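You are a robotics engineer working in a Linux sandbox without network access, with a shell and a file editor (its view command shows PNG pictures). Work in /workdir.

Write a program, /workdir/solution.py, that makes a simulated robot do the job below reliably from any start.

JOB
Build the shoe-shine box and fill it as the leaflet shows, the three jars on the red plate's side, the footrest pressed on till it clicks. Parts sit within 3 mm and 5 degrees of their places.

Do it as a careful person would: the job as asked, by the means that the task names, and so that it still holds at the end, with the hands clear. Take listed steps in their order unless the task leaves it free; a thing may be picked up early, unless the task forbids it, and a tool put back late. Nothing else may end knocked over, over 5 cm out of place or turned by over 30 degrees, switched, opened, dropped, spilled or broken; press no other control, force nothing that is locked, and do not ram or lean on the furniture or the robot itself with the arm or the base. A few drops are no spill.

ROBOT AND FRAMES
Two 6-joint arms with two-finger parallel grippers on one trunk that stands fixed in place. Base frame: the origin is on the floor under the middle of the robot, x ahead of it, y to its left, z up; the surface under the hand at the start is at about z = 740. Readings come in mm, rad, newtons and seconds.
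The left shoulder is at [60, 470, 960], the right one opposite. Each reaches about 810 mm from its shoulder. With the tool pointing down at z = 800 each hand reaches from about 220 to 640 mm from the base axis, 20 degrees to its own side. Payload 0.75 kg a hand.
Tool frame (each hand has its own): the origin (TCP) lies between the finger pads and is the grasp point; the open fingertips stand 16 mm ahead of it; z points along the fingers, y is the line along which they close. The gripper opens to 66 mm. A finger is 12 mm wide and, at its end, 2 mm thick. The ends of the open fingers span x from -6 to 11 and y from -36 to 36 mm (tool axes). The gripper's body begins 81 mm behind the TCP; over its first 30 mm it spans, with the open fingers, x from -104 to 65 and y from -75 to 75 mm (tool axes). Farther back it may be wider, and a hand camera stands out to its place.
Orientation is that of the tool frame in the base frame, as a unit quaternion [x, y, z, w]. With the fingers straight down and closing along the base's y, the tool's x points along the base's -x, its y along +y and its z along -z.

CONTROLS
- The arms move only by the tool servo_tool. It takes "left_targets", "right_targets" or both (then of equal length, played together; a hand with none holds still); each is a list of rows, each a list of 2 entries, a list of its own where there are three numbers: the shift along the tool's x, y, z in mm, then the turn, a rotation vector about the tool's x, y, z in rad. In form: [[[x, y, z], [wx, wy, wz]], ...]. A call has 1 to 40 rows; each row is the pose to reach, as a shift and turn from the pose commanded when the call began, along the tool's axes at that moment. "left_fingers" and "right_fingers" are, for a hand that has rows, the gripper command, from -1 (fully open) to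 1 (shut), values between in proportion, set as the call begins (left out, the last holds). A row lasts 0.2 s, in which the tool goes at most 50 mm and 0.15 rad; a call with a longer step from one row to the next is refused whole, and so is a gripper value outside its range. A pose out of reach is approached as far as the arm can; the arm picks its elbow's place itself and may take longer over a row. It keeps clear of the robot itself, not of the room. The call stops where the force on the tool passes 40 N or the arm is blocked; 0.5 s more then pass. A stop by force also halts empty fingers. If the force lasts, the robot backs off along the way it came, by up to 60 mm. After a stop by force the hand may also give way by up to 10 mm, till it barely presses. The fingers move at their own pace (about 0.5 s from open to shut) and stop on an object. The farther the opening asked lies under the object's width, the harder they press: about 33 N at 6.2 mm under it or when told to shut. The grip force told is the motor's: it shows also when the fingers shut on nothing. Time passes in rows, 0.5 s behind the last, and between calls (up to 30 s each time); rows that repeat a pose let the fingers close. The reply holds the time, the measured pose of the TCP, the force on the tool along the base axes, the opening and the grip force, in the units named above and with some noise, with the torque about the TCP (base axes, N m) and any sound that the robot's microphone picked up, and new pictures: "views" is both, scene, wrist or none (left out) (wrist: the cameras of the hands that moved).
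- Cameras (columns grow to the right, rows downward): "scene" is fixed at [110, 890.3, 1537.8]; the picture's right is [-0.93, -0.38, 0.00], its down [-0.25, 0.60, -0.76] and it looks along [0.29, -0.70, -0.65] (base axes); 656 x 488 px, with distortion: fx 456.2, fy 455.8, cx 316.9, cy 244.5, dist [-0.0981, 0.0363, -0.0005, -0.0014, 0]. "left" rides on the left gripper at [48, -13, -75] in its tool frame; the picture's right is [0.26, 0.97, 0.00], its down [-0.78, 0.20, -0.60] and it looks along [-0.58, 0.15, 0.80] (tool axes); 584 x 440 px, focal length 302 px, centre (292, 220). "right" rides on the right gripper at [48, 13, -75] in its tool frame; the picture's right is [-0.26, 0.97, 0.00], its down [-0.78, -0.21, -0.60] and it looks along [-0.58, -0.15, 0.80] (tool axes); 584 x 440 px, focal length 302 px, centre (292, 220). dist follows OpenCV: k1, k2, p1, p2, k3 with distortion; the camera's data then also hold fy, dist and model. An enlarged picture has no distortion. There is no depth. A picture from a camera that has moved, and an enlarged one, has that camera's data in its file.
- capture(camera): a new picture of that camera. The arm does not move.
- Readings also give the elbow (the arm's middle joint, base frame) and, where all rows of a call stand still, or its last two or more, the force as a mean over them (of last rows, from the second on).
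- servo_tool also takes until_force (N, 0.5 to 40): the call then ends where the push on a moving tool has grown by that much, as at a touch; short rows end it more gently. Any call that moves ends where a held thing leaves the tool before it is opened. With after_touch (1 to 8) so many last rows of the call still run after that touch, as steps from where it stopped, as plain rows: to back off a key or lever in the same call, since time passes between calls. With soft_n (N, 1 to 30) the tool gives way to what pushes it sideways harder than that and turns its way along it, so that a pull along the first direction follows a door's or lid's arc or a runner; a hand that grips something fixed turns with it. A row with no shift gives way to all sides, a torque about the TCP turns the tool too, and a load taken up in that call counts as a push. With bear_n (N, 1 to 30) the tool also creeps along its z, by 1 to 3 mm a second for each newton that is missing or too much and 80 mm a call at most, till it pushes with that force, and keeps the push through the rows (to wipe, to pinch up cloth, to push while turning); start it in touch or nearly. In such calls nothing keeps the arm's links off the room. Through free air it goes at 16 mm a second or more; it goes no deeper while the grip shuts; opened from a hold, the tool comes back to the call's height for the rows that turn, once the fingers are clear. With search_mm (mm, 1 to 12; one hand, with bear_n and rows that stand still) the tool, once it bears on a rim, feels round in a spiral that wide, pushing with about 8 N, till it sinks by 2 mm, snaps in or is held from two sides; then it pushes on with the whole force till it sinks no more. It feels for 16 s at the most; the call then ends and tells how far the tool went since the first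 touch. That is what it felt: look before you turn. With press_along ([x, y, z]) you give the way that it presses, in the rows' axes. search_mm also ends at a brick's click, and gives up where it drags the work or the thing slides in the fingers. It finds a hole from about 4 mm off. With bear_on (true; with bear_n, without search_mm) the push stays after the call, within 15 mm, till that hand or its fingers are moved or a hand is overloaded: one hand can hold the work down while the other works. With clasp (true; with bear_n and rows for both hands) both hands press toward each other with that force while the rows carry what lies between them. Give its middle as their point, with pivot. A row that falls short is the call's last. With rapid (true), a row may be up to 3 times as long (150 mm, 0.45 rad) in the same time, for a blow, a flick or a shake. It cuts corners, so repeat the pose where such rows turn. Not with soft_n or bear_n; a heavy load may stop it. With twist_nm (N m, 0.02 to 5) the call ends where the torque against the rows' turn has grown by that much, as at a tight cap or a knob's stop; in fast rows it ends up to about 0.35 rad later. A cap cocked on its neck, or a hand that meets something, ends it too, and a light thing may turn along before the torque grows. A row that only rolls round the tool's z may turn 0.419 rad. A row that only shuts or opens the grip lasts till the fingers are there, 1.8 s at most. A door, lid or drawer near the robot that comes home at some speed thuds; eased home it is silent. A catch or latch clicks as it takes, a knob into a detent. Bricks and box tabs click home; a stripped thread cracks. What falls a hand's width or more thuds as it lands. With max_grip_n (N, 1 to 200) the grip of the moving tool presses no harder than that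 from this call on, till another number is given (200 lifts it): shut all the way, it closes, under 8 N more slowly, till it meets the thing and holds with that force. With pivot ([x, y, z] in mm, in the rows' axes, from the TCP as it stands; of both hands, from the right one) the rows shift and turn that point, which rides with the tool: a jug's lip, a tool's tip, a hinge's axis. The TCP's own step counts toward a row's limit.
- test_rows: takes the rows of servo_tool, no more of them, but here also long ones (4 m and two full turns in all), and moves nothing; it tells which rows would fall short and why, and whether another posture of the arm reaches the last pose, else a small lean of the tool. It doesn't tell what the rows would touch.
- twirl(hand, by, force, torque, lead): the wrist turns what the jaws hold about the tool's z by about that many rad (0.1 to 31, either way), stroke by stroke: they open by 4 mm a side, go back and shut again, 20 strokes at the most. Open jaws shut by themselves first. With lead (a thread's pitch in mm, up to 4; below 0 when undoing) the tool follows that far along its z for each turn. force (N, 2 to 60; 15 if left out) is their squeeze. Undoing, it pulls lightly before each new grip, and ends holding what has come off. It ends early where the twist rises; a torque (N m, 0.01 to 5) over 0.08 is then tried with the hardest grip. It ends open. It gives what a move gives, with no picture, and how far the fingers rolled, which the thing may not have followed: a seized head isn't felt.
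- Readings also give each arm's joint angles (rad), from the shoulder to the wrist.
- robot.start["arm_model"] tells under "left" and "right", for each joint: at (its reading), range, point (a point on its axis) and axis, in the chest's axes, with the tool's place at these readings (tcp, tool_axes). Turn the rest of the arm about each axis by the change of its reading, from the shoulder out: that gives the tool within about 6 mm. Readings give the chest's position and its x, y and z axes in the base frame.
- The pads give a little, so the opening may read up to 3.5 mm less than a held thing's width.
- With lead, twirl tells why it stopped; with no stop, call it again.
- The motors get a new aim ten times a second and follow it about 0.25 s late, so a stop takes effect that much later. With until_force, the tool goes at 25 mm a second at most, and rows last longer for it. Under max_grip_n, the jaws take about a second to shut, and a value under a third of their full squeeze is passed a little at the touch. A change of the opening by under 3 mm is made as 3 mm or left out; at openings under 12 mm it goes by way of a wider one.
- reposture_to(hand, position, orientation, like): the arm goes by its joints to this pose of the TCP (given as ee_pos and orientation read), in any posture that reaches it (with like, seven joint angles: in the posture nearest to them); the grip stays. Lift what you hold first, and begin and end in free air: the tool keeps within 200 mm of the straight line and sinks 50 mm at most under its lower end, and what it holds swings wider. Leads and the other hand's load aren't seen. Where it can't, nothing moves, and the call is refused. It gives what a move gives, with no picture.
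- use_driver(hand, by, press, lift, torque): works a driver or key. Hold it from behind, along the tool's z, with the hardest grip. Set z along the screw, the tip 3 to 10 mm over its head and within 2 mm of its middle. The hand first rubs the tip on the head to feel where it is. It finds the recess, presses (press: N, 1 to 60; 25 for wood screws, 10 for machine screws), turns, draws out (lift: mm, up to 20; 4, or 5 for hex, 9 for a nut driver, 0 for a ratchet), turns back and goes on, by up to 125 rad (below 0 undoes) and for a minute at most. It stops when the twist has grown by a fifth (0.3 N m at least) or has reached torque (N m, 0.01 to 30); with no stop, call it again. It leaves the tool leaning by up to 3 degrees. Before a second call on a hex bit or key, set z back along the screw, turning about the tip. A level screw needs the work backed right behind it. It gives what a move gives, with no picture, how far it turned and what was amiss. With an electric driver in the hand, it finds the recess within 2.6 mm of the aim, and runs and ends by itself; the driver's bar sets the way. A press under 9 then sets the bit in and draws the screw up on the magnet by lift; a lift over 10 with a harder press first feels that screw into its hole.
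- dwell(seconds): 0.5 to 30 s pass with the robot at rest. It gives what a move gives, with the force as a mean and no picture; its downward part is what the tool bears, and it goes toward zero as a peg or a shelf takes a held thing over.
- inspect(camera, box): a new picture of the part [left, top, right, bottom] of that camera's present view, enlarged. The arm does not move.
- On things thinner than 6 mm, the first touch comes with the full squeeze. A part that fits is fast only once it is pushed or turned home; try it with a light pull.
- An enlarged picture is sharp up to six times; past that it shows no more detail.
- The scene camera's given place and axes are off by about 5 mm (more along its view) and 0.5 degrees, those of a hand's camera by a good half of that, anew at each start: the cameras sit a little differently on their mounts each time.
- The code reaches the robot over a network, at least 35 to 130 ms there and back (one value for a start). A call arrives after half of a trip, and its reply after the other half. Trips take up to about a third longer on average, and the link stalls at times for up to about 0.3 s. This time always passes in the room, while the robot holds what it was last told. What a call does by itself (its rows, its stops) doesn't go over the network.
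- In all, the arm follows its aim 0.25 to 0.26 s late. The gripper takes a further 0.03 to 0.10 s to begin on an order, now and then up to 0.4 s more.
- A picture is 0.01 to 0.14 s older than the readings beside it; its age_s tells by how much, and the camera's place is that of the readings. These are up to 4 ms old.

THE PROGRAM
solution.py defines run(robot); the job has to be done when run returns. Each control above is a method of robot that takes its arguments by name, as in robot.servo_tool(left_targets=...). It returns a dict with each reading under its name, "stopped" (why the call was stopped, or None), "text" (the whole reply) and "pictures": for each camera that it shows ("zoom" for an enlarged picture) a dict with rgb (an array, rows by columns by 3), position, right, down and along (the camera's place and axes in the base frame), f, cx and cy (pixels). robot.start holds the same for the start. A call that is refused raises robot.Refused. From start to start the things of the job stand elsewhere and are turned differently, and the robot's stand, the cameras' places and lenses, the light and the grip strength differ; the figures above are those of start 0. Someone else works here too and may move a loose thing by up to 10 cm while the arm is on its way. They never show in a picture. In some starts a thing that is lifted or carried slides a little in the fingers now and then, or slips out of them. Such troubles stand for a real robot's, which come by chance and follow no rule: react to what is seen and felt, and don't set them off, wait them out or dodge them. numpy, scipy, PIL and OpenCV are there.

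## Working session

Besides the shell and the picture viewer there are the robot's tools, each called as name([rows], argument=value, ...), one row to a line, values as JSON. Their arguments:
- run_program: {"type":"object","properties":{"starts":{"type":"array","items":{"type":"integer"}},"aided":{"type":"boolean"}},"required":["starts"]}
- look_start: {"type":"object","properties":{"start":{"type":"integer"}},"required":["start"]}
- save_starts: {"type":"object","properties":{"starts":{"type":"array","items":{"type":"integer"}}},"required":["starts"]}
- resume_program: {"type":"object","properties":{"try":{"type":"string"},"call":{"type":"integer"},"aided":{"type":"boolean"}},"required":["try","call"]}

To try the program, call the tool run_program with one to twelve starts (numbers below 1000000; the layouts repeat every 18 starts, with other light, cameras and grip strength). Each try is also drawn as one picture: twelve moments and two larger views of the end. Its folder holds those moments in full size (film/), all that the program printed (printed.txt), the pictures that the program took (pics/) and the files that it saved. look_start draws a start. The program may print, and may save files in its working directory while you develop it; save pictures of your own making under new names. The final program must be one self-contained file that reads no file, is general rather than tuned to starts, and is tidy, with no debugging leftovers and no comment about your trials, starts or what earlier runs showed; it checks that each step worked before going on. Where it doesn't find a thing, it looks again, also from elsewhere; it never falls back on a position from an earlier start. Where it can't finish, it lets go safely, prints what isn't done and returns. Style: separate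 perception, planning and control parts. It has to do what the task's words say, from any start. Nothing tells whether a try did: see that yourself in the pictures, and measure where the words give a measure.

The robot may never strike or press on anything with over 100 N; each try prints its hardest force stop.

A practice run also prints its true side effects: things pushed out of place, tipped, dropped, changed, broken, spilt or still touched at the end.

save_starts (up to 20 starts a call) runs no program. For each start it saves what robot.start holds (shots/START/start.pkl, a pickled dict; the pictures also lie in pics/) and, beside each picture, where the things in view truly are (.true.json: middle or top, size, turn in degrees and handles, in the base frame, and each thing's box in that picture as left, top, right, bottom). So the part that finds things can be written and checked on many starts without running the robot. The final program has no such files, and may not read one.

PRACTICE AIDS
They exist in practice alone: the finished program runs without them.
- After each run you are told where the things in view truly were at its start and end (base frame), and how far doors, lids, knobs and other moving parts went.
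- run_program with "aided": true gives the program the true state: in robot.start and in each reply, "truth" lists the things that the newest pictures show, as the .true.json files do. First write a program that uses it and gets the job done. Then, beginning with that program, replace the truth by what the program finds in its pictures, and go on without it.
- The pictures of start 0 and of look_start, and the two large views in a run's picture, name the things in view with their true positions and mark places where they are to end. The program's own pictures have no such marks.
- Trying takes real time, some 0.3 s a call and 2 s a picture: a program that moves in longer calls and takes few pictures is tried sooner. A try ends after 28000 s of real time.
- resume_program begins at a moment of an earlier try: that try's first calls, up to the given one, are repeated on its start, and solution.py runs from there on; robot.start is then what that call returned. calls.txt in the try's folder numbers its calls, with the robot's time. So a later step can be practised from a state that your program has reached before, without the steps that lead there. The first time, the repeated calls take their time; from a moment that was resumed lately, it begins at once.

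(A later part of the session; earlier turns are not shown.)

```bash
cd /workdir; cat src/h_*; cat src/i_*
```

```text
# ======================================================================================
# Planning: room, routes and viewpoints
# ======================================================================================

FIXTURES = [Body(Kind(name, Shape().block(box).done(), "black")) for name, box in (
    ("table", (150, 1000, -900, 900, 600, TABLE_Z)), ("platform", (-200, 195, -800, 800, 600, 840)),
    ("left shoulder", (-20, 135, 395, 545, 600, 1000)), ("right shoulder", (-20, 135, -545, -395, 600, 1000)))]
BACK_OFF = 45.0


@functools.cache
def skin_of(shape, spacing):
    return shape.skin(spacing)


class Space:
    """Tells how far, up to FAR mm, a hand, an arm or a thing is from some obstacles."""

    FAR = 28.0

    def __init__(self, obstacles, fixtures=FIXTURES):
        self.obstacles = [(inverse(body.world()), body.shape) for body in (*obstacles, *fixtures)]

    def shape(self, poses, shape, spacing):
        points = skin_of(shape, spacing)
        room = np.full(len(poses), self.FAR)
        for back, obstacle in self.obstacles:
            local = back @ poses
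            half = (obstacle.high - obstacle.low) / 2 + self.FAR
            reach = np.abs(local[:, :3, :3]) @ (shape.high - shape.middle)
            middles = local[:, :3, :3] @ shape.middle + local[:, :3, 3]
            near = np.flatnonzero((np.abs(middles - obstacle.middle) < half + reach).all(1))
            for some in np.array_split(near, len(near) // 100 + 1) if len(near) else ():
                cloud = apply(local[some], points)
                inside = (np.abs(cloud - obstacle.middle) < half).all(2)
                if inside.any():
                    distances = np.full(inside.shape, self.FAR)
                    distances[inside] = obstacle.distance(cloud[inside])
                    room[some] = np.minimum(room[some], distances.min(1))
        return room

    def hand(self, poses, gap):
        fingers = [self.shape(poses @ shift(y=sign * gap / 2), shape, 6) for sign, shape in FINGER_SHAPES.items()]
        return np.min(fingers + [self.shape(poses, PALM_SHAPE, 12) - 2], axis=0)

    def arm(self, arm, postures):
        """The room of an arm in these postures, with its fingers and its load as they are."""
        poses = arm.tool.true_pose(postures)
        forearm = joint_frames(arm.side, postures + arm.tool.offsets(postures))[2]
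        room = np.minimum(self.hand(poses, arm.gap), self.shape(forearm, FOREARM_SHAPE, 24) - 6)
        if arm.held is not None:
            room = np.minimum(room, self.shape(poses @ arm.held.T, arm.held.shape, 8))
        return room


class Planner:
    def __init__(self, rig, scene):
        self.rig, self.scene = rig, scene
        self.rng = np.random.default_rng(0)

    def standing(self, but=None):
        """The things that are in neither hand."""
        return [b for b in self.scene.things if b is not but and all(b is not arm.held for arm in self.rig.arms)]

    def space(self, arm):
        """All that an arm can run into now."""
        return Space([b for b in self.scene.things if b is not arm.held] + self.rig.other(arm).bodies)

    def route(self, arm, goal, margin=14.0):
        """Postures that lead from the present one to `goal` with room to spare, or None."""
        space, ends = self.space(arm), np.array([arm.q, goal])
        end_room = space.arm(arm, ends)
        raised = arm.tool.readings_for(shift(z=vec(25, 60, 110, 170))[:, None] @ arm.tool.true_pose(ends)).reshape(-1, 6)
        drawn = arm.tool.readings_for(arm.tool.true_pose(ends) @ shift(z=vec(-30, -80))[:, None]).reshape(-1, 6)
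        share = self.rng.uniform(-0.1, 1.1, (70, 1))
        others = ends[0] + share * (ends[1] - ends[0]) + self.rng.normal(size=(70, 6)) * 0.22 - vec(0, 0.35, 0, 0, 0, 0)
        nodes = np.r_[raised, drawn, others]
        nodes = nodes[joint_room(nodes) > 0]
        nodes = np.r_[ends, nodes[space.arm(arm, nodes) > margin]] if len(nodes) else ends
        lengths = norm((nodes[:, None] - nodes) * vec(450, 450, 350, 180, 220, 120), 2) + 10
        checked = set()
        for _ in range(250):
            before = dijkstra(lengths, indices=1, return_predecessors=True)[1]
            if before[0] < 0:
                break
            path = [0]
            while path[-1] != 1:
                path.append(before[path[-1]])
            for i, j in zip(path, path[1:]):
                if (i, j) not in checked:
                    way = np.linspace(0, lengths[i, j], int(lengths[i, j] / 14) + 3)
                    needed = np.full(len(way), margin)
                    for node, gone in ((i, way), (j, way[::-1])):
                        if node < 2:
                            needed = np.minimum(needed, end_room[node] - 1.5 + 0.1 * gone)
                    if (space.arm(arm, np.linspace(nodes[i], nodes[j], len(way))) < needed).any():
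                        lengths[i, j] = lengths[j, i] = 0
                        break
                    checked.add((i, j))
            else:
                return nodes[path[1:]]
        return None

    def hook(self, arm):
        """The tool's pose in the floor's frame with its fingertips in the hole nearest to its shoulder."""
        floor = self.scene.floor.world()
        holes = apply(floor, [(x, y, -6) for x in (-POST_X, POST_X) for y in (-POST_Y, POST_Y)])
        hole = holes[norm(holes - SHOULDER[arm.side], 1).argmin()]
        poses = pose(tool_turn(QUARTERS[:, None] + yaw_of(floor), vec(0, 10) * RAD).reshape(-1, 3, 3), hole) @ pose(p=-FINGER_TIP)
        ease = np.minimum(joint_room(arm.tool.readings_for(poses)), 0.3) - 2 * (1 + poses[:, 2, 2])
        return inverse(floor) @ poses[ease.argmax()]

    def views(self, arm, target, distances, aside=()):
        """Free postures in which an arm's camera looks at a point, and their views."""
        other = self.rig.other(arm)
        turns = tool_turn(np.arange(24)[:, None] * np.pi / 12, vec(-25, -10, 5, 20, 35, 50) * RAD).reshape(-1, 3, 3)
        rays = unit(vec((0, -0.3, 1), (-0.4, -0.45, 1), (0.4, -0.45, 1), (0, 0.05, 1)))
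        targets = apply(arm.camera.T, (vec(*distances)[:, None, None] * rays).reshape(-1, 3))
        postures = arm.tool.readings_for((pose(turns, target)[:, None] @ pose(p=-targets)).reshape(-1, 4, 4))
        postures = self.rng.permutation(postures[joint_room(postures) > 0.08])[:500]
        space = Space([b for b in self.scene.things if b is not arm.held] + list(aside))
        postures = postures[space.arm(arm, postures) > 20][:150]
        views = []
        for T in arm.tool.true_pose(postures):
            own = [Body(b.kind, T @ b.T) for b in (*arm.fingers.values(), arm.held) if b is not None]
            views.append(View(Frame(T @ arm.camera.T), own + list(aside[:len(other.bodies)])))
        return postures, views

    def overviews(self, arm, place, count=4):
        """Some postures, high up, from which an arm's camera sees the table round a place."""
        ground = np.r_[place[:2], TABLE_Z + 22]
        postures, views = self.views(arm, ground, (280, 340, 400))
        points = ground + np.c_[self.rng.normal(size=(80, 2)) * 65, np.zeros(80)]
        sights = [view.shows(points, self.scene.things) / view.project(ground)[1] for view in views]
        eyes = np.reshape([view.camera.T[:3, 3] for view in views], (-1, 3))
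        usable = arm.tool.true_pose(postures)[:, 2, 3] > TABLE_Z + 180
        chosen, wanted = [], np.ones(len(points))
        while usable.any() and len(chosen) < count:
            best = np.argmax(np.where(usable, np.array(sights) @ wanted, -1))
            chosen.append(postures[best])
            wanted[sights[best] > 0] *= 0.4
            usable &= norm(eyes - eyes[best], 1) > 90
        return chosen


class Lookout:
    """Postures for the free hand, each the one from which its camera would add most to what is
    known of how the held thing lies against its `mates`, one at each of the `points`."""

    def __init__(self, planner, holder, mates, points, last):
        self.belief, self.arm, self.swivel = planner.rig.belief, planner.rig.other(holder), swivel(holder.held)
        self.subjects = list(dict.fromkeys([planner.scene.floor, *mates, holder.held]))
        things, self.middle = planner.scene.things, points.mean(0)
        swept = [Body(b.kind, T @ b.T) for T in (last, last @ shift(z=-BACK_OFF)) for b in holder.bodies[:3]]
        postures, views = planner.views(self.arm, self.middle, (130, 175, 240, 330), holder.bodies + swept)
        near = np.vstack([points + (0, 0, z) for z in (2, 20)])
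        blockers = [b for b in things if b not in self.subjects[1:]]
        sight = [view.shows(near, blockers).mean() / view.project(self.middle)[1] ** 0.3 for view in views]
        self.options = [(postures[k], views[k].camera.T[:3, 3], self._information(views[k], things))
                        for k in np.argsort(sight)[::-1][:50]]
        weights = vec(0.55 if holder.held.kind in BOARDS else 1, 1, 0.45)[:, None]
        axes = (last @ holder.held.T)[:3, :3]
        self.tests = np.vstack([weights * self._motion(pose(axes, point), {holder.held: 1, mate: -1})[:3]
                                for mate, point in zip(mates, points)])

    def _motion(self, T, signs):
        """A sum of the subjects' motions at the pose T, by the errors of the subjects and the camera."""
        blocks = [signs.get(b, 0) * adjoint(inverse(T) @ b.world()) for b in self.subjects]
        return np.hstack(blocks + [signs.get(None, 0) * adjoint(inverse(T) @ pose(p=self.middle))])

    def _information(self, view, things):
        motions = [self._motion(b.world(), {b: 1, None: -1}) for b in self.subjects]
        return sum(J.T @ Edges(view, b, things, b).promise() @ J for J, b in zip(motions, self.subjects))

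    def __iter__(self):
        while self.options:
            J = np.vstack([self.belief.jacobian(b, self.subjects[0]) for b in self.subjects])
            P = np.pad(J @ self.belief.P @ J.T, (0, 6))
            P[-12:-6, -12:-6] += self.swivel
            P[-6:, -6:] = leeway(0.5, 0.5, 0.5, 0.12, 0.12, 0.12)

            def doubt(option):
                after = np.linalg.solve(np.eye(len(P)) + P @ option[2], P)
                return np.trace(self.tests @ after @ self.tests.T) * (1 + 0.03 * norm(option[0] - self.arm.q))

            posture, eye, _ = min(self.options, key=doubt)
            self.options = [option for option in self.options if norm(option[1] - eye) > 60]
            yield posture


# ======================================================================================
# Planning: by which hands and grasps a thing gets to its goal
# ======================================================================================

REGRASP_COST, HANDOVER_COST = 4.0, 12.0
MEETING_PLACES = ((380, 0, 960), (380, 0, 1030))
STAGE_RISE = 45.0
AHEAD, AT_HAND, PICKING = (0.08, 1.5), (0.03, 0.0), (0.0, 1.5)


def stop_costs(arm, places, grasps, rise, space, margins=AHEAD):
    """For each place and grasp, what it costs to take or leave a thing there: going along the
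    fingers with the hand open, and straight up or down by `rise` with it shut. The `margins` are
    the least room that the joints (at the place) and the hand have to keep."""
    reserve, least = margins
    poses = (places[..., None, :, :] @ np.array([g.T for g in grasps]))
    widths, openings = (np.broadcast_to([getattr(g, size) for g in grasps], poses.shape[:-2])
                        for size in ("width", "opening"))
    stations = [(poses, openings), (poses @ shift(z=-BACK_OFF), openings), (shift(z=rise + 10) @ poses, widths),
                (poses @ shift(z=-BACK_OFF / 2), openings), (shift(z=rise / 2) @ poses, widths)]
    ease, room = np.where(poses[..., 2, 2] < -0.25, 1.0, -1.0), np.full(widths.shape, Space.FAR)
    for (T, _), slack in zip(stations, (-reserve, 0.0, 0.0)):
        live = ease > 0
        ease[live] = np.minimum(ease[live], joint_room(arm.tool.readings_for(T[live])) + slack)
    for T, gap in stations:
        live = (ease > 0) & (room > least)
        room[live] = np.minimum(room[live], space.hand(T[live], gap[live]))
    costs = 2 * ramp(ease, 0.27, 0) ** 2 + 2 * ramp(room, 7, 1.5) ** 2 + 2.5 * (1 + poses[..., 2, 2])
    return np.where((ease > 0) & (room > least), costs, np.inf)


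def placing_costs(arm, floor, goal, grasps, space, margins=AHEAD):
    """For each grasp, what it costs to put a thing in at its goal, and how it is turned there.

    A round thing may be set down a little tilted, as it rights itself.
    """
    tilts = vec(0, -7, 7) * RAD if goal.kind.round else vec(0)
    turns = shift(z=23 * np.abs(tilts)) @ pose(rot_z(goal.kind.same))[:, None] @ pose(rot_x(tilts))
    turns = turns.reshape(-1, 4, 4)
    costs = stop_costs(arm, floor @ goal.T @ turns, grasps, goal.rise, space, margins) + 0.3 * turns[:, 2, 3:]
    return costs.min(0) + [g.cost for g in grasps], turns[costs.argmin(0)]


def goal_costs(arms, floor, goals, some):
    """What it would cost to fill some of the goals, each in its turn, with the floor at that pose."""
    built, costs = [Body(FLOOR, floor)], {}
    for goal in goals:
        if goal in some:
            costs[goal] = min(placing_costs(arm, floor, goal, grasps_of(goal.kind), Space(built))[0].min() for arm in arms)
        built.append(Body(goal.kind, floor @ goal.T))
    return costs


def floor_move(arms, scene, goals):
    """How far to draw the floor so that all goals are in reach, and which rails are in its way."""
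    def trouble(costs):
        return sum(np.clip(cost - 2.2, 0, 10) for cost in costs.values())

    floor = scene.floor.world()
    costs = goal_costs(arms, floor, goals, goals)
    hard = [goal for goal in goals if costs[goal] > 2.2]
    options = [(trouble(costs) - 2.5, vec(0, 0), [])]
    for length, bearing in itertools.product((25, 40, 55, 70), vec(0, -30, 30, -60, 60) * RAD):
        offset = -length * vec(np.cos(bearing), np.sin(bearing))
        there = shift(*offset) @ floor
        near = [body for body in scene.things if body is not scene.floor and Space([body], ()).shape(
            there[None], FLOOR.shape, 8)[0] < (27 if body.kind in (RAIL, *BOARDS) else 12)]
        effort = length / 40 + 0.7 * len(near)
        movable = all(body.kind is RAIL and body.world()[0, 3] + offset[0] > 272 for body in near)
        if movable and effort < min(option[0] for option in options):
            options.append((effort + trouble(goal_costs(arms, there, goals, hard)), offset, near))
    for _, offset, near in sorted(options, key=lambda option: option[0]):
        if not offset.any() or max(goal_costs(arms, shift(*offset) @ floor, goals, goals).values()) < np.inf:
            return offset, near


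class Transfer:
    """The ways from anywhere to a thing's goal: direct, set down and taken anew, or handed over."""

    def __init__(self, planner, body, goal):
        self.rig, self.scene, self.body, self.goal = planner.rig, planner.scene, body, goal
        self.others = planner.standing(body)
        self.space, self.grasps = Space(self.others), grasps_of(body.kind)
        self.turns = pose(rot_z(body.kind.same))

    def direct(self):
        return {arm: self._placing(arm, self.grasps)[0] for arm in self.rig.arms}

    def _placing(self, arm, grasps, margins=AHEAD):
        return placing_costs(arm, self.scene.floor.world(), self.goal, grasps, self.space, margins)

    def stages(self):
        """Poses on the table or the box's floor, between the arms, where the thing can be left."""
        kind, floor = self.body.kind, self.scene.floor
        attitudes = [rot_z(yaw) for yaw in np.arange(0, 2 * np.pi / len(kind.same) - 1e-6, np.pi / 6)]
        if tilt_of(self.body.world()) > 0.8 and kind is POST:
            attitudes += [rot_z(yaw) @ rot_y(np.pi / 2) @ rot_z(side) for yaw in np.arange(8) * np.pi / 4 for side in QUARTERS]
        x, y = (grid.ravel() for grid in np.meshgrid(np.arange(290, 520, 12), np.arange(-160, 161, 16)))
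        reach = np.hypot(x - SHOULDER["left"][0], np.abs(y) + SHOULDER["left"][1])
        on_floor, on_table = Space([b for b in self.others if b is not floor], ()), Space(self.others, ())
        stages = []
        for attitude in attitudes:
            poses = shift(x, y) @ resting(kind, attitude, TABLE_Z)
            corners = apply(poses, list(itertools.product(*zip(kind.shape.low, kind.shape.high))))
            over = (np.abs(apply(inverse(floor.world()), corners)[..., :2]) < (140, 68)).all((1, 2))
            beside = ~over & self.scene.on_table(corners).all(1)
            poses[over, 2, 3] += floor.world()[2, 3] - TABLE_Z
            room = np.zeros(len(poses))
            for some, space in ((over, on_floor), (beside, on_table)):
                room[some] = np.minimum(*(space.shape(shift(z=z) @ poses[some], kind.shape, 8) for z in (0, 35)))
            for some in (over & (room > 7), beside & (room > 7)):
                if some.any():
                    stages.append(poses[some][(reach - 4 * room)[some].argmin()])
        return np.reshape(stages, (-1, 4, 4))

    def _stage_stops(self, arm, grasps, margins=AHEAD):
        return stop_costs(arm, self.stages[:, None] @ self.turns, grasps, STAGE_RISE, self.space, margins)

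    def prospects(self):
        """What the rest of the way costs from each stage, and from each arm's each grasp."""
        holding = np.array([g.cost for g in self.grasps])
        stops = {arm: self._stage_stops(arm, self.grasps).min(1) for arm in self.rig.arms}
        onward = dict(self.direct)
        for _ in range(3):
            staged = REGRASP_COST + np.min([(stops[arm] + onward[arm]).min(1) for arm in onward], axis=0)
            for arm in onward:
                by_stage = (stops[arm] + staged[:, None]).min(0, initial=np.inf) + holding
                onward[arm] = np.minimum(self.direct[arm], by_stage)
        return staged, onward

    def handover(self, giver, given):
        """How the other hand can take the thing from a grasp: cost, its grasp, the giver's pose."""
        taker, shape = self.rig.other(giver), self.body.shape
        hand = Space([Body(FINGER[sign], given.T @ shift(y=sign * gap / 2)) for sign in (-1, 1)
                      for gap in (given.width, given.opening)] + [Body(PALM, given.T)], ())
        headings = HANDED[giver.side] * vec(20, 45, 70, 95, 120) * RAD
        attitudes = tool_turn(headings[:, None], vec(10, 30, 50, 70, 90) * RAD)[:, :, None] @ rot_z(np.arange(12) * np.pi / 6)
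        tools = pose(attitudes.reshape(-1, 1, 3, 3), MEETING_PLACES).reshape(-1, 4, 4)
        tools = tools @ pose(p=-apply(inverse(given.T), shape.middle))
        ease = joint_room(giver.tool.readings_for(tools))
        usable = ease > 0.1
        usable[usable] = np.minimum(self.space.hand(tools[usable], given.width),
                                    self.space.shape(tools[usable] @ inverse(given.T), shape, 8)) > 20
        tools, ease, costs = tools[usable], ease[usable], self.prospects[1][taker]
        for k in np.argsort(costs)[:np.isfinite(costs).sum()]:
            for turn in self.turns[::1 + len(self.turns) // 12]:
                grasp = Grasp(turn @ self.grasps[k].T, self.grasps[k].width)
                way = grasp.T @ shift(z=-BACK_OFF * vec(0, 0.5, 1))
                if len(tools) and hand.hand(way, grasp.opening).min() > 10:
                    taking = (tools @ inverse(given.T))[:, None] @ way
                    both = np.minimum(ease, joint_room(taker.tool.readings_for(taking)).min(1))
                    best = both.argmax()
                    if both[best] > 0.1 and self.space.hand(taking[best], grasp.opening).min() > 20:
                        return HANDOVER_COST + costs[k], grasp, tools[best]
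        return np.inf, None, None

    def pickup(self, direct_only):
        """The best way to take the thing from where it rests: cost, arm and grasp."""
        stops = {arm: stop_costs(arm, self.body.world() @ self.turns, self.grasps, 30, self.space, PICKING)
                 for arm in self.rig.arms}

        def options(onward):
            for arm, costs in stops.items():
                total = costs.min(0) + onward[arm]
                for k in np.argsort(total)[:6]:
                    grasp = self.grasps[k]
                    yield total[k], arm, Grasp(self.turns[costs[:, k].argmin()] @ grasp.T, grasp.width)

        def cheapest(some):
            return min(some, key=lambda option: option[0])

        best = cheapest(options(self.direct))
        if direct_only:
            return best
        best = cheapest(options(self.prospects[1]))
        if best[0] == np.inf:
            holding = dict.fromkeys(stops, [g.cost for g in self.grasps])
            best = cheapest([best] + [(cost + self.handover(arm, grasp)[0], arm, grasp)
                                      for cost, arm, grasp in options(holding) if cost < np.inf])
        return best

    def next_move(self, arm):
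        """What to do with the thing in a hand: ("place", its turn at the goal), ("stage", a pose),
        ("hand over", (the other hand's grasp, this hand's pose)) or (None, None)."""
        held = Grasp(inverse(self.body.T), arm.gap)
        cost, turn = (column[0] for column in self._placing(arm, [held], AT_HAND))
        if cost < 2 * REGRASP_COST:
            return "place", turn
        costs = self._stage_stops(arm, [held], AT_HAND)[..., 0] + self.prospects[0][:, None]
        if min(cost, costs.min(initial=np.inf)) == np.inf:
            cost, *meeting = self.handover(arm, held)
            return ("hand over", meeting) if cost < np.inf else (None, None)
        if cost <= costs.min(initial=np.inf):
            return "place", turn
        stage, turn = np.unravel_index(costs.argmin(), costs.shape)
        return "stage", self.stages[stage] @ self.turns[turn]
```

```bash
cd /workdir; cat src/j_*; cat src/l_*; cat src/m_*
```

```text
# ======================================================================================
# Control: the arms
# ======================================================================================

class Setback(Exception):
    """A step did not work; it may work when it is tried again."""


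class Lost(Setback):
    """A thing is not where it was taken to be."""

    def __init__(self, body):
        super().__init__(f"the {body.kind.name} is not where it was")
        self.body = body


class Arm:
    """One arm, steered by its joints so that their sag and friction can be allowed for."""

    STEP, TURN = 45.0, 0.14

    def __init__(self, rig, side):
        self.rig, self.side = rig, side
        self.tool = Linkage(side)
        self.camera = Camera(CAMERA_MOUNT[side], self.tool)
        self.fingers = {sign: Body(FINGER[sign], parent=self.tool) for sign in (-1, 1)}
        self.links = {1: Body(UPPER_LINK), 2: Body(LOWER_LINK)}
        self.bodies = [*self.fingers.values(), Body(PALM, parent=self.tool), *self.links.values()]
        rig.belief.add(self.tool, Linkage.SPREAD)
        rig.belief.add(self.camera, spread(2.3, 2.3, 2.3, 0.18, 0.18, 0.18))
        self.aim, self.command, self.reply, self.heading = None, None, None, np.ones(6)
        self.trim = {1: np.zeros(6), -1: np.zeros(6)}
        self.gap, self.force, self.held, self.hold_gap = FULL_GAP, np.zeros(3), None, 0.0

    @property
    def q(self):
        return self.tool.q

    def note(self, reply):
        side = self.side
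        q = np.delete(reply[side + "_joint angles"], 2)
        T = pose(Rotation.from_quat(reply[side + "_orientation"]).as_matrix(), reply[side + "_ee_pos"])
        weight = 1 / vec(0.12, 0.12, 0.12, 1e-3, 1e-3, 1e-3)
        J = adjoint(inverse(T)) @ joint_motions(side, q) * weight[:, None]
        miss = untwist(inverse(tool_pose(side, q)) @ T) * weight
        self.tool.note(q + np.linalg.solve(J.T @ J + np.eye(6) / 4e-4 ** 2, J.T @ miss), self.rig.belief)
        self.gap, self.force = reply[side + "_finger_gap"], vec(*reply[side + "_ft_force"])
        for sign, finger in self.fingers.items():
            finger.T = shift(y=sign * self.gap / 2)
        frames = joint_frames(side, self.q + self.tool.offsets(self.q))
        for k, link in self.links.items():
            link.T = frames[k]

    def lag(self, q, heading):
        """How far each joint's aim has to lead it while it moves that way."""
        load = weight_torques(q)[1]
        middle = vec(0, -3.8 - 3 * load, -6.5, 0, -0.9, 0)
        half = vec(2.5, 10.8 + 1.3 * load, 6.5, 2.6, 3.4, 2.0)
        return 1e-3 * (middle + heading * half) + ((1 + heading) * self.trim[1] + (1 - heading) * self.trim[-1]) / 2

    def take_over(self):
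        """Sets the robot's aim anew, after it has dropped the last one."""
        self.aim = self.q + self.lag(self.q, 0 * self.heading)
        T = tool_pose(self.side, self.aim)
        self.command = pose(T[:3, :3], T[:3, 3].round(1))
        try:
            self.rig.call("reposture_to", hand=self.side, position=self.command[:3, 3].tolist(),
                          orientation=Rotation.from_matrix(T[:3, :3]).as_quat().tolist(),
                          like=np.insert(self.aim, 2, 0).tolist())
        except self.rig.robot.Refused:
            self.aim = self.q.copy()
            self.command = tool_pose(self.side, self.q)

    def send(self, aims, hold=1, **options):
        """Plays joint aims as rows; tells whether the arm went through all of them."""
        rows, last = [], self.aim
        for aim in aims:
            way = tool_pose(self.side, np.linspace(last, aim, 9))
            steps = np.array([untwist(T) for T in inverse(way[:-1]) @ way[1:]])
            count = int(8 * max(norm(steps[:, :3], 1).max() / self.STEP, norm(steps[:, 3:], 1).max() / self.TURN)) + 1
            rows += list(np.linspace(last, aim, count + 1)[1:])
            last = aim
        rows += [last] * hold
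        for first in range(0, len(rows), 40):
            batch = np.array(rows[first:first + 40])
            steps = np.array([untwist(T) for T in inverse(self.command) @ tool_pose(self.side, batch)])
            steps = np.c_[steps[:, :3].round(1), steps[:, 3:].round(4)]
            options[self.side + "_targets"] = steps.reshape(-1, 2, 3).tolist()
            self.reply = self.rig.call("servo_tool", **options)
            self.aim, self.command = batch[-1], self.command @ twist(steps[-1])
            cut_short = self.reply["stopped"] or any("out of reach" in key for key in self.reply)
            if cut_short:
                self.take_over()
            if self.held is not None and self.gap < 0.4 * self.hold_gap:
                raise Lost(self.held)
            if cut_short:
                return False
        return True

    def follow(self, path, free=True, hold=1, **options):
        """Moves through postures. After a `free` move, one that touched nothing, it learns the lags."""
        if self.aim is None:
            self.take_over()
        start, aims = self.q, []
        turning, aim = start.copy(), self.aim.copy()
        for q in path:
            moves = (q - turning) * self.heading
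            reverses = moves < -3e-4
            self.heading = np.where(reverses, -self.heading, self.heading)
            if reverses.any():
                aims.append(np.where(reverses, turning + 0.7 * self.lag(turning, self.heading)
                                     + 0.3 * self.lag(turning, 0 * self.heading), aim))
            active = np.abs(moves) > 3e-4
            turning = np.where(active, q, turning)
            aim = np.where(active, q + self.lag(q, self.heading), aim)
            aims.append(aim)
        if not self.send(aims, hold, **options):
            return False
        if free:
            miss = (self.aim - self.q - self.lag(self.q, self.heading)).clip(-0.008, 0.008)
            gain = np.where(np.abs(self.q - start) > 1.5e-3, 0.3, 0.0)
            for way, trim in self.trim.items():
                trim += miss * gain * np.where(self.heading == way, 1.0, 0.2)
        return True

    def glide(self, *poses, step=8.0, **options):
        """Moves the tool in straight lines through some poses."""
        path, last = [], self.tool.T
        for T in poses:
            way = untwist(inverse(last) @ T)
            count = int(max(norm(way[:3]), 100 * norm(way[3:])) / step) + 1
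            path += [last @ twist(way * share) for share in np.arange(1, count + 1) / count]
            last = T
        return self.follow(self.tool.readings_for(np.array(path)), **options)

    def strive(self, T):
        """Moves the aim on by most of what the tool lacks of a pose, so that its push builds up."""
        self.send([self.aim + 0.7 * (self.tool.readings_for(T) - self.q)])

    def relax(self):
        """Takes the aim back to where the arm is, so that it presses on nothing."""
        self.send([self.q + self.lag(self.q, 0 * self.heading)])

    def grip(self, gap):
        """Sets the opening; at 0 the fingers shut with their full force."""
        if self.aim is None:
            self.take_over()
        if gap == 0 or abs(gap - self.gap) > 1:
            self.send([self.aim], hold=2, **{self.side + "_fingers": round(1 - 2 * gap / FULL_GAP, 3)})


class Rig:
    """The robot: its two arms and their cameras."""

    def __init__(self, robot):
        self.robot, self.belief = robot, Belief()
        self.arms = [Arm(self, side) for side in SIDES]
        self.note(robot.start)

    def note(self, reply):
        if "left_ee_pos" in reply:
            for arm in self.arms:
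                arm.note(reply)

    def call(self, control, **arguments):
        reply = getattr(self.robot, control)(**arguments)
        self.note(reply)
        return reply

    def other(self, arm):
        return self.arms[arm is self.arms[0]]

    def picture(self, arm, box=None):
        """A picture from a hand's camera, or an enlarged one of the part `box` of its view."""
        if box is None:
            data = self.call("capture", camera=arm.side)["pictures"][arm.side]
        else:
            data = self.call("inspect", camera=arm.side, box=box)["pictures"]["zoom"]
        return Picture(data, arm.camera, [*arm.fingers.values(), *self.other(arm).bodies])


# ======================================================================================
# Control: fitting a part
# ======================================================================================

class Fitting:
    """Lowers a held part into its mates by light pecks, each from a hover that is well aimed.

    A board goes in one end ahead, and is kept away from the back of the groove that it is to enter.
    """

    HOVER, SEATED = 2.5, 1.6

    def __init__(self, mover, box, arm, goal):
        self.mover, self.box, self.arm, self.goal, self.body = mover, box, arm, goal, arm.held
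        self.board = goal.kind in BOARDS
        self.dip, self.inside = (4.2, 2.2) if self.board else (0.0, 4.5)
        self.spare = self.board * (2.0 if goal.mate is POST else 1.3)
        self.lead = int(inverse(self.body.T)[0, 3] < 0)
        self.lean, self.aside, self.watch = np.zeros((2, 3)), np.zeros((2, 3)), None

    def depths(self):
        """How far each end of the part is down in its mate."""
        return self.goal.rise - self.box.misfit(self.goal, self.body)[:, 2]

    def tool_at(self, depth):
        """The tool's pose that holds the part's middle so far down in its mates."""
        ends = self.lean * ramp(depth, 30, 10) + self.aside
        part = upright(*ends.mean(0)[:2], self.goal.rise - depth, (ends[1, 1] - ends[0, 1]) / (2 * self.goal.span))
        dip = (2 * self.lead - 1) * self.dip * ramp(depth, 20, 9)
        return self.box.place(self.goal) @ part @ pose(rot_y(dip / self.goal.span)) @ inverse(self.body.T)

    def off(self, depth):
        """How far the part's ends are from where they are to be at that depth."""
        back = inverse(self.box.place(self.goal))
        return apply(back @ self.body.world(), self.goal.ends) - apply(back @ self.tool_at(depth) @ self.body.T, self.goal.ends)

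    def approach(self):
        """Brings the part just over its place, and measures how it and its mates stand."""
        mates = [mate.body for mate in self.box.mates(self.goal)]
        for mate in mates:
            self.mover.belief.loosen(mate, wobble(mate, 0.4))
        self.mover.go(self.arm, self.tool_at(-self.dip - 22))
        self.mover.check_hold(self.arm)
        self.watch = Watch(self.mover, self.arm, mates or [self.box.scene.floor] * 2,
                           apply(self.box.place(self.goal), self.goal.mouths), self.tool_at(self.goal.rise))
        self.watch.look_anew()
        for height in (11, 6):
            self.arm.glide(self.tool_at(-self.dip - height), step=3)
        if not (self.watch.look() and self.watch.look_anew()):
            raise Setback(f"the {self.body.kind.name} cannot be made out in the hand")

    def hover(self, depth, ends, free):
        """Holds the part at a depth, with some of its ends well aimed."""
        for k in range(7):
            self.arm.glide(self.tool_at(depth), step=3, free=free)
            x, y, z = np.abs(self.off(depth)[ends]).max(0)
            if max(x - self.spare / 3, y, z / 4) < (0.35 + 0.05 * k) * (2.5 if self.goal.kind is RAIL else 1):
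                break
        say('   hover', k, self.off(depth).ravel().round(1), 'aside', self.aside[:, :2].ravel().round(1), 'lean', self.lean[:, :2].ravel().round(1))

    def press(self, depth):
        """Lowers the part to a depth, or pushes lightly if it doesn't get there."""
        for beyond in (0.0, 1.5, 3.0):
            self.arm.glide(self.tool_at(depth + beyond), step=3, free=False)
            if self.off(depth)[:, 2].mean() < 1.0:
                break

    def peck(self, caught, stuck):
        """One try to get further down; the more often the part has caught, the more it dodges."""
        depths = self.depths()
        out = depths < self.inside
        dodge = np.clip(0.3 * (caught - 1), 0, 1.5) * vec(np.cos(2.4 * caught) * (not self.board), np.sin(2.4 * caught), 0)
        self.aside = np.outer(out if out.any() else (stuck, stuck), dodge)
        if out.all():
            self.lean = self.box.lean(self.goal)
            self.aside[:, 0] -= (2 * self.lead - 1) * self.spare
            self.hover(-self.HOVER - self.dip, [self.lead] if self.board else [0, 1], True)
            self.press(self.inside + 2 - self.dip)
        elif out.any():
            self.lead = int(out[0])
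            self.aside[:, 0] += (2 * self.lead - 1) * self.spare * 0.7
            self.hover(self.dip - self.HOVER, out, False)
            self.press(self.inside + 2 + self.dip)
        else:
            if stuck:
                self.hover(depths.mean() - self.HOVER, [0, 1], False)
            self.press(min(depths.mean() + (4 if stuck else 12), self.goal.rise + 1.5))

    def lower(self):
        """Works the part down to its seat."""
        caught = 0
        for _ in range(30):
            before = self.depths()
            self.peck(caught, caught > 0)
            say('   at', self.box.misfit(self.goal, self.body).ravel().round(1))
            seen = self.watch.look()
            depths = self.depths()
            say(self.goal.kind.name, self.box.misfit(self.goal, self.body).ravel().round(1), self.arm.force, 'hand', (untwist(self.body.T)/spread(1,1,1,1,1,1)).round(1))
            if not seen or caught > 10 or np.abs((self.box.misfit(self.goal, self.body) - self.lean)[:, 1]).max() > 6:
                break
            if depths.min() > self.goal.rise - self.SEATED:
                return
            entered = (depths >= self.inside).sum() > (before >= self.inside).sum()
            deeper = before.min() >= self.inside and depths.min() > before.min() + 2
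            caught = 0 if entered or deeper else caught + 1
            if caught % 3 == 2:
                self.watch.look_anew()
        raise Setback(f"the {self.body.kind.name} does not go in")


# ======================================================================================
# The job
# ======================================================================================

class Builder(Mover):
    def __init__(self, robot):
        super().__init__(robot)
        self.box, self.transfer = Box(self.scene), None

    def choose(self, goals):
        """The cheapest start on one of some goals: its transfer, arm and grasp."""
        kinds = dict.fromkeys(goal.kind for goal in goals)
        for kind in kinds:
            transfers = [Transfer(self.planner, body, goal) for goal in goals if goal.kind is kind
                         for body in self.box.loose(kind)]
            options = [(*transfer.pickup(True), transfer) for transfer in transfers]
            for goal in goals:
                if min((option[0] for option in options), default=0) > REGRASP_COST:
                    options += [(*transfer.pickup(False), transfer) for transfer in transfers if transfer.goal is goal]
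                if any(option[0] < np.inf for option in options):
                    return min(options, key=lambda option: option[0])[1:]
        raise Setback(f"there is no way to take the {goals[0].kind.name}")

    def place(self, arm, goal, turn):
        body, back = arm.held, pose(rot_z(-yaw_of(turn)))
        self.belief.turn(body, back)
        if goal.kind.round:
            watch = self.set_down(arm, goal.T @ turn @ back, goal.rise)
        else:
            fitting = Fitting(self, self.box, arm, goal)
            fitting.approach()
            fitting.lower()
            watch = fitting.watch
        self.let_go(arm, self.scene.floor)
        seen = watch.look()
        distance, angle = self.box.error(goal, body)
        say('left', seen, '%.1f mm %.1f deg' % (distance, angle))
        if not seen or distance > 4 or angle > 6:
            self.belief.attach(body, None)
            raise Setback(f"the {body.kind.name} does not sit right") if seen else Lost(body)
        self.box.fill(goal, body)

    def advance(self, goals):
        """Makes one move toward filling one of some goals."""
        arm = next((arm for arm in self.arms if arm.held is not None), None)
        if arm is None:
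            arm, grasp, self.transfer = self.choose(goals)
            say('pick', self.transfer.body.kind.name, arm.side, untwist(grasp.T))
            return self.pick(arm, self.transfer.body, grasp)
        body, goal = arm.held, self.transfer.goal
        move, detail = Transfer(self.planner, body, goal).next_move(arm)
        say(move)
        if move == "place":
            self.place(arm, goal, detail)
        elif move == "stage":
            self.set_down(arm, inverse(self.scene.floor.world()) @ detail, STAGE_RISE)
            self.let_go(arm, None)
        elif move == "hand over":
            self.hand_over(arm, *detail)
        else:
            raise Setback(f"there is no way on with the {body.kind.name}")

    def make_room(self):
        """Draws the floor nearer if some of the box would be out of reach."""
        offset, in_the_way = floor_move(self.arms, self.scene, self.box.goals)
        say('floor move', offset, len(in_the_way))
        if offset.any():
            for body in in_the_way:
                self.move_aside(body, offset)
            self.drag_floor(offset)

    def recover(self, setback):
        if isinstance(setback, Lost):
            body = setback.body
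            place = body.world()[:3, 3]
            for arm in self.arms:
                if arm.held is body:
                    arm.held = None
            self.scene.forget(body)
            pictures = self.search(place)
            say('searched', self.scene.missing(NEEDED), [(b.kind.name, untwist(b.world())) for b in self.scene.things[-1:]])
            dump((self, pictures), 'search%d.pkl' % REC.n)
        for arm in self.arms:
            if arm.held is not None:
                arm.glide(shift(z=60) @ arm.tool.T, free=False)

    def persist(self, action, done, tries):
        """Repeats an action, and gets over its setbacks, until something is done."""
        for _ in range(tries):
            try:
                action()
            except Setback as setback:
                say('SETBACK', setback)
                self.recover(setback)
            if done():
                return
        raise Setback("too many tries")
```

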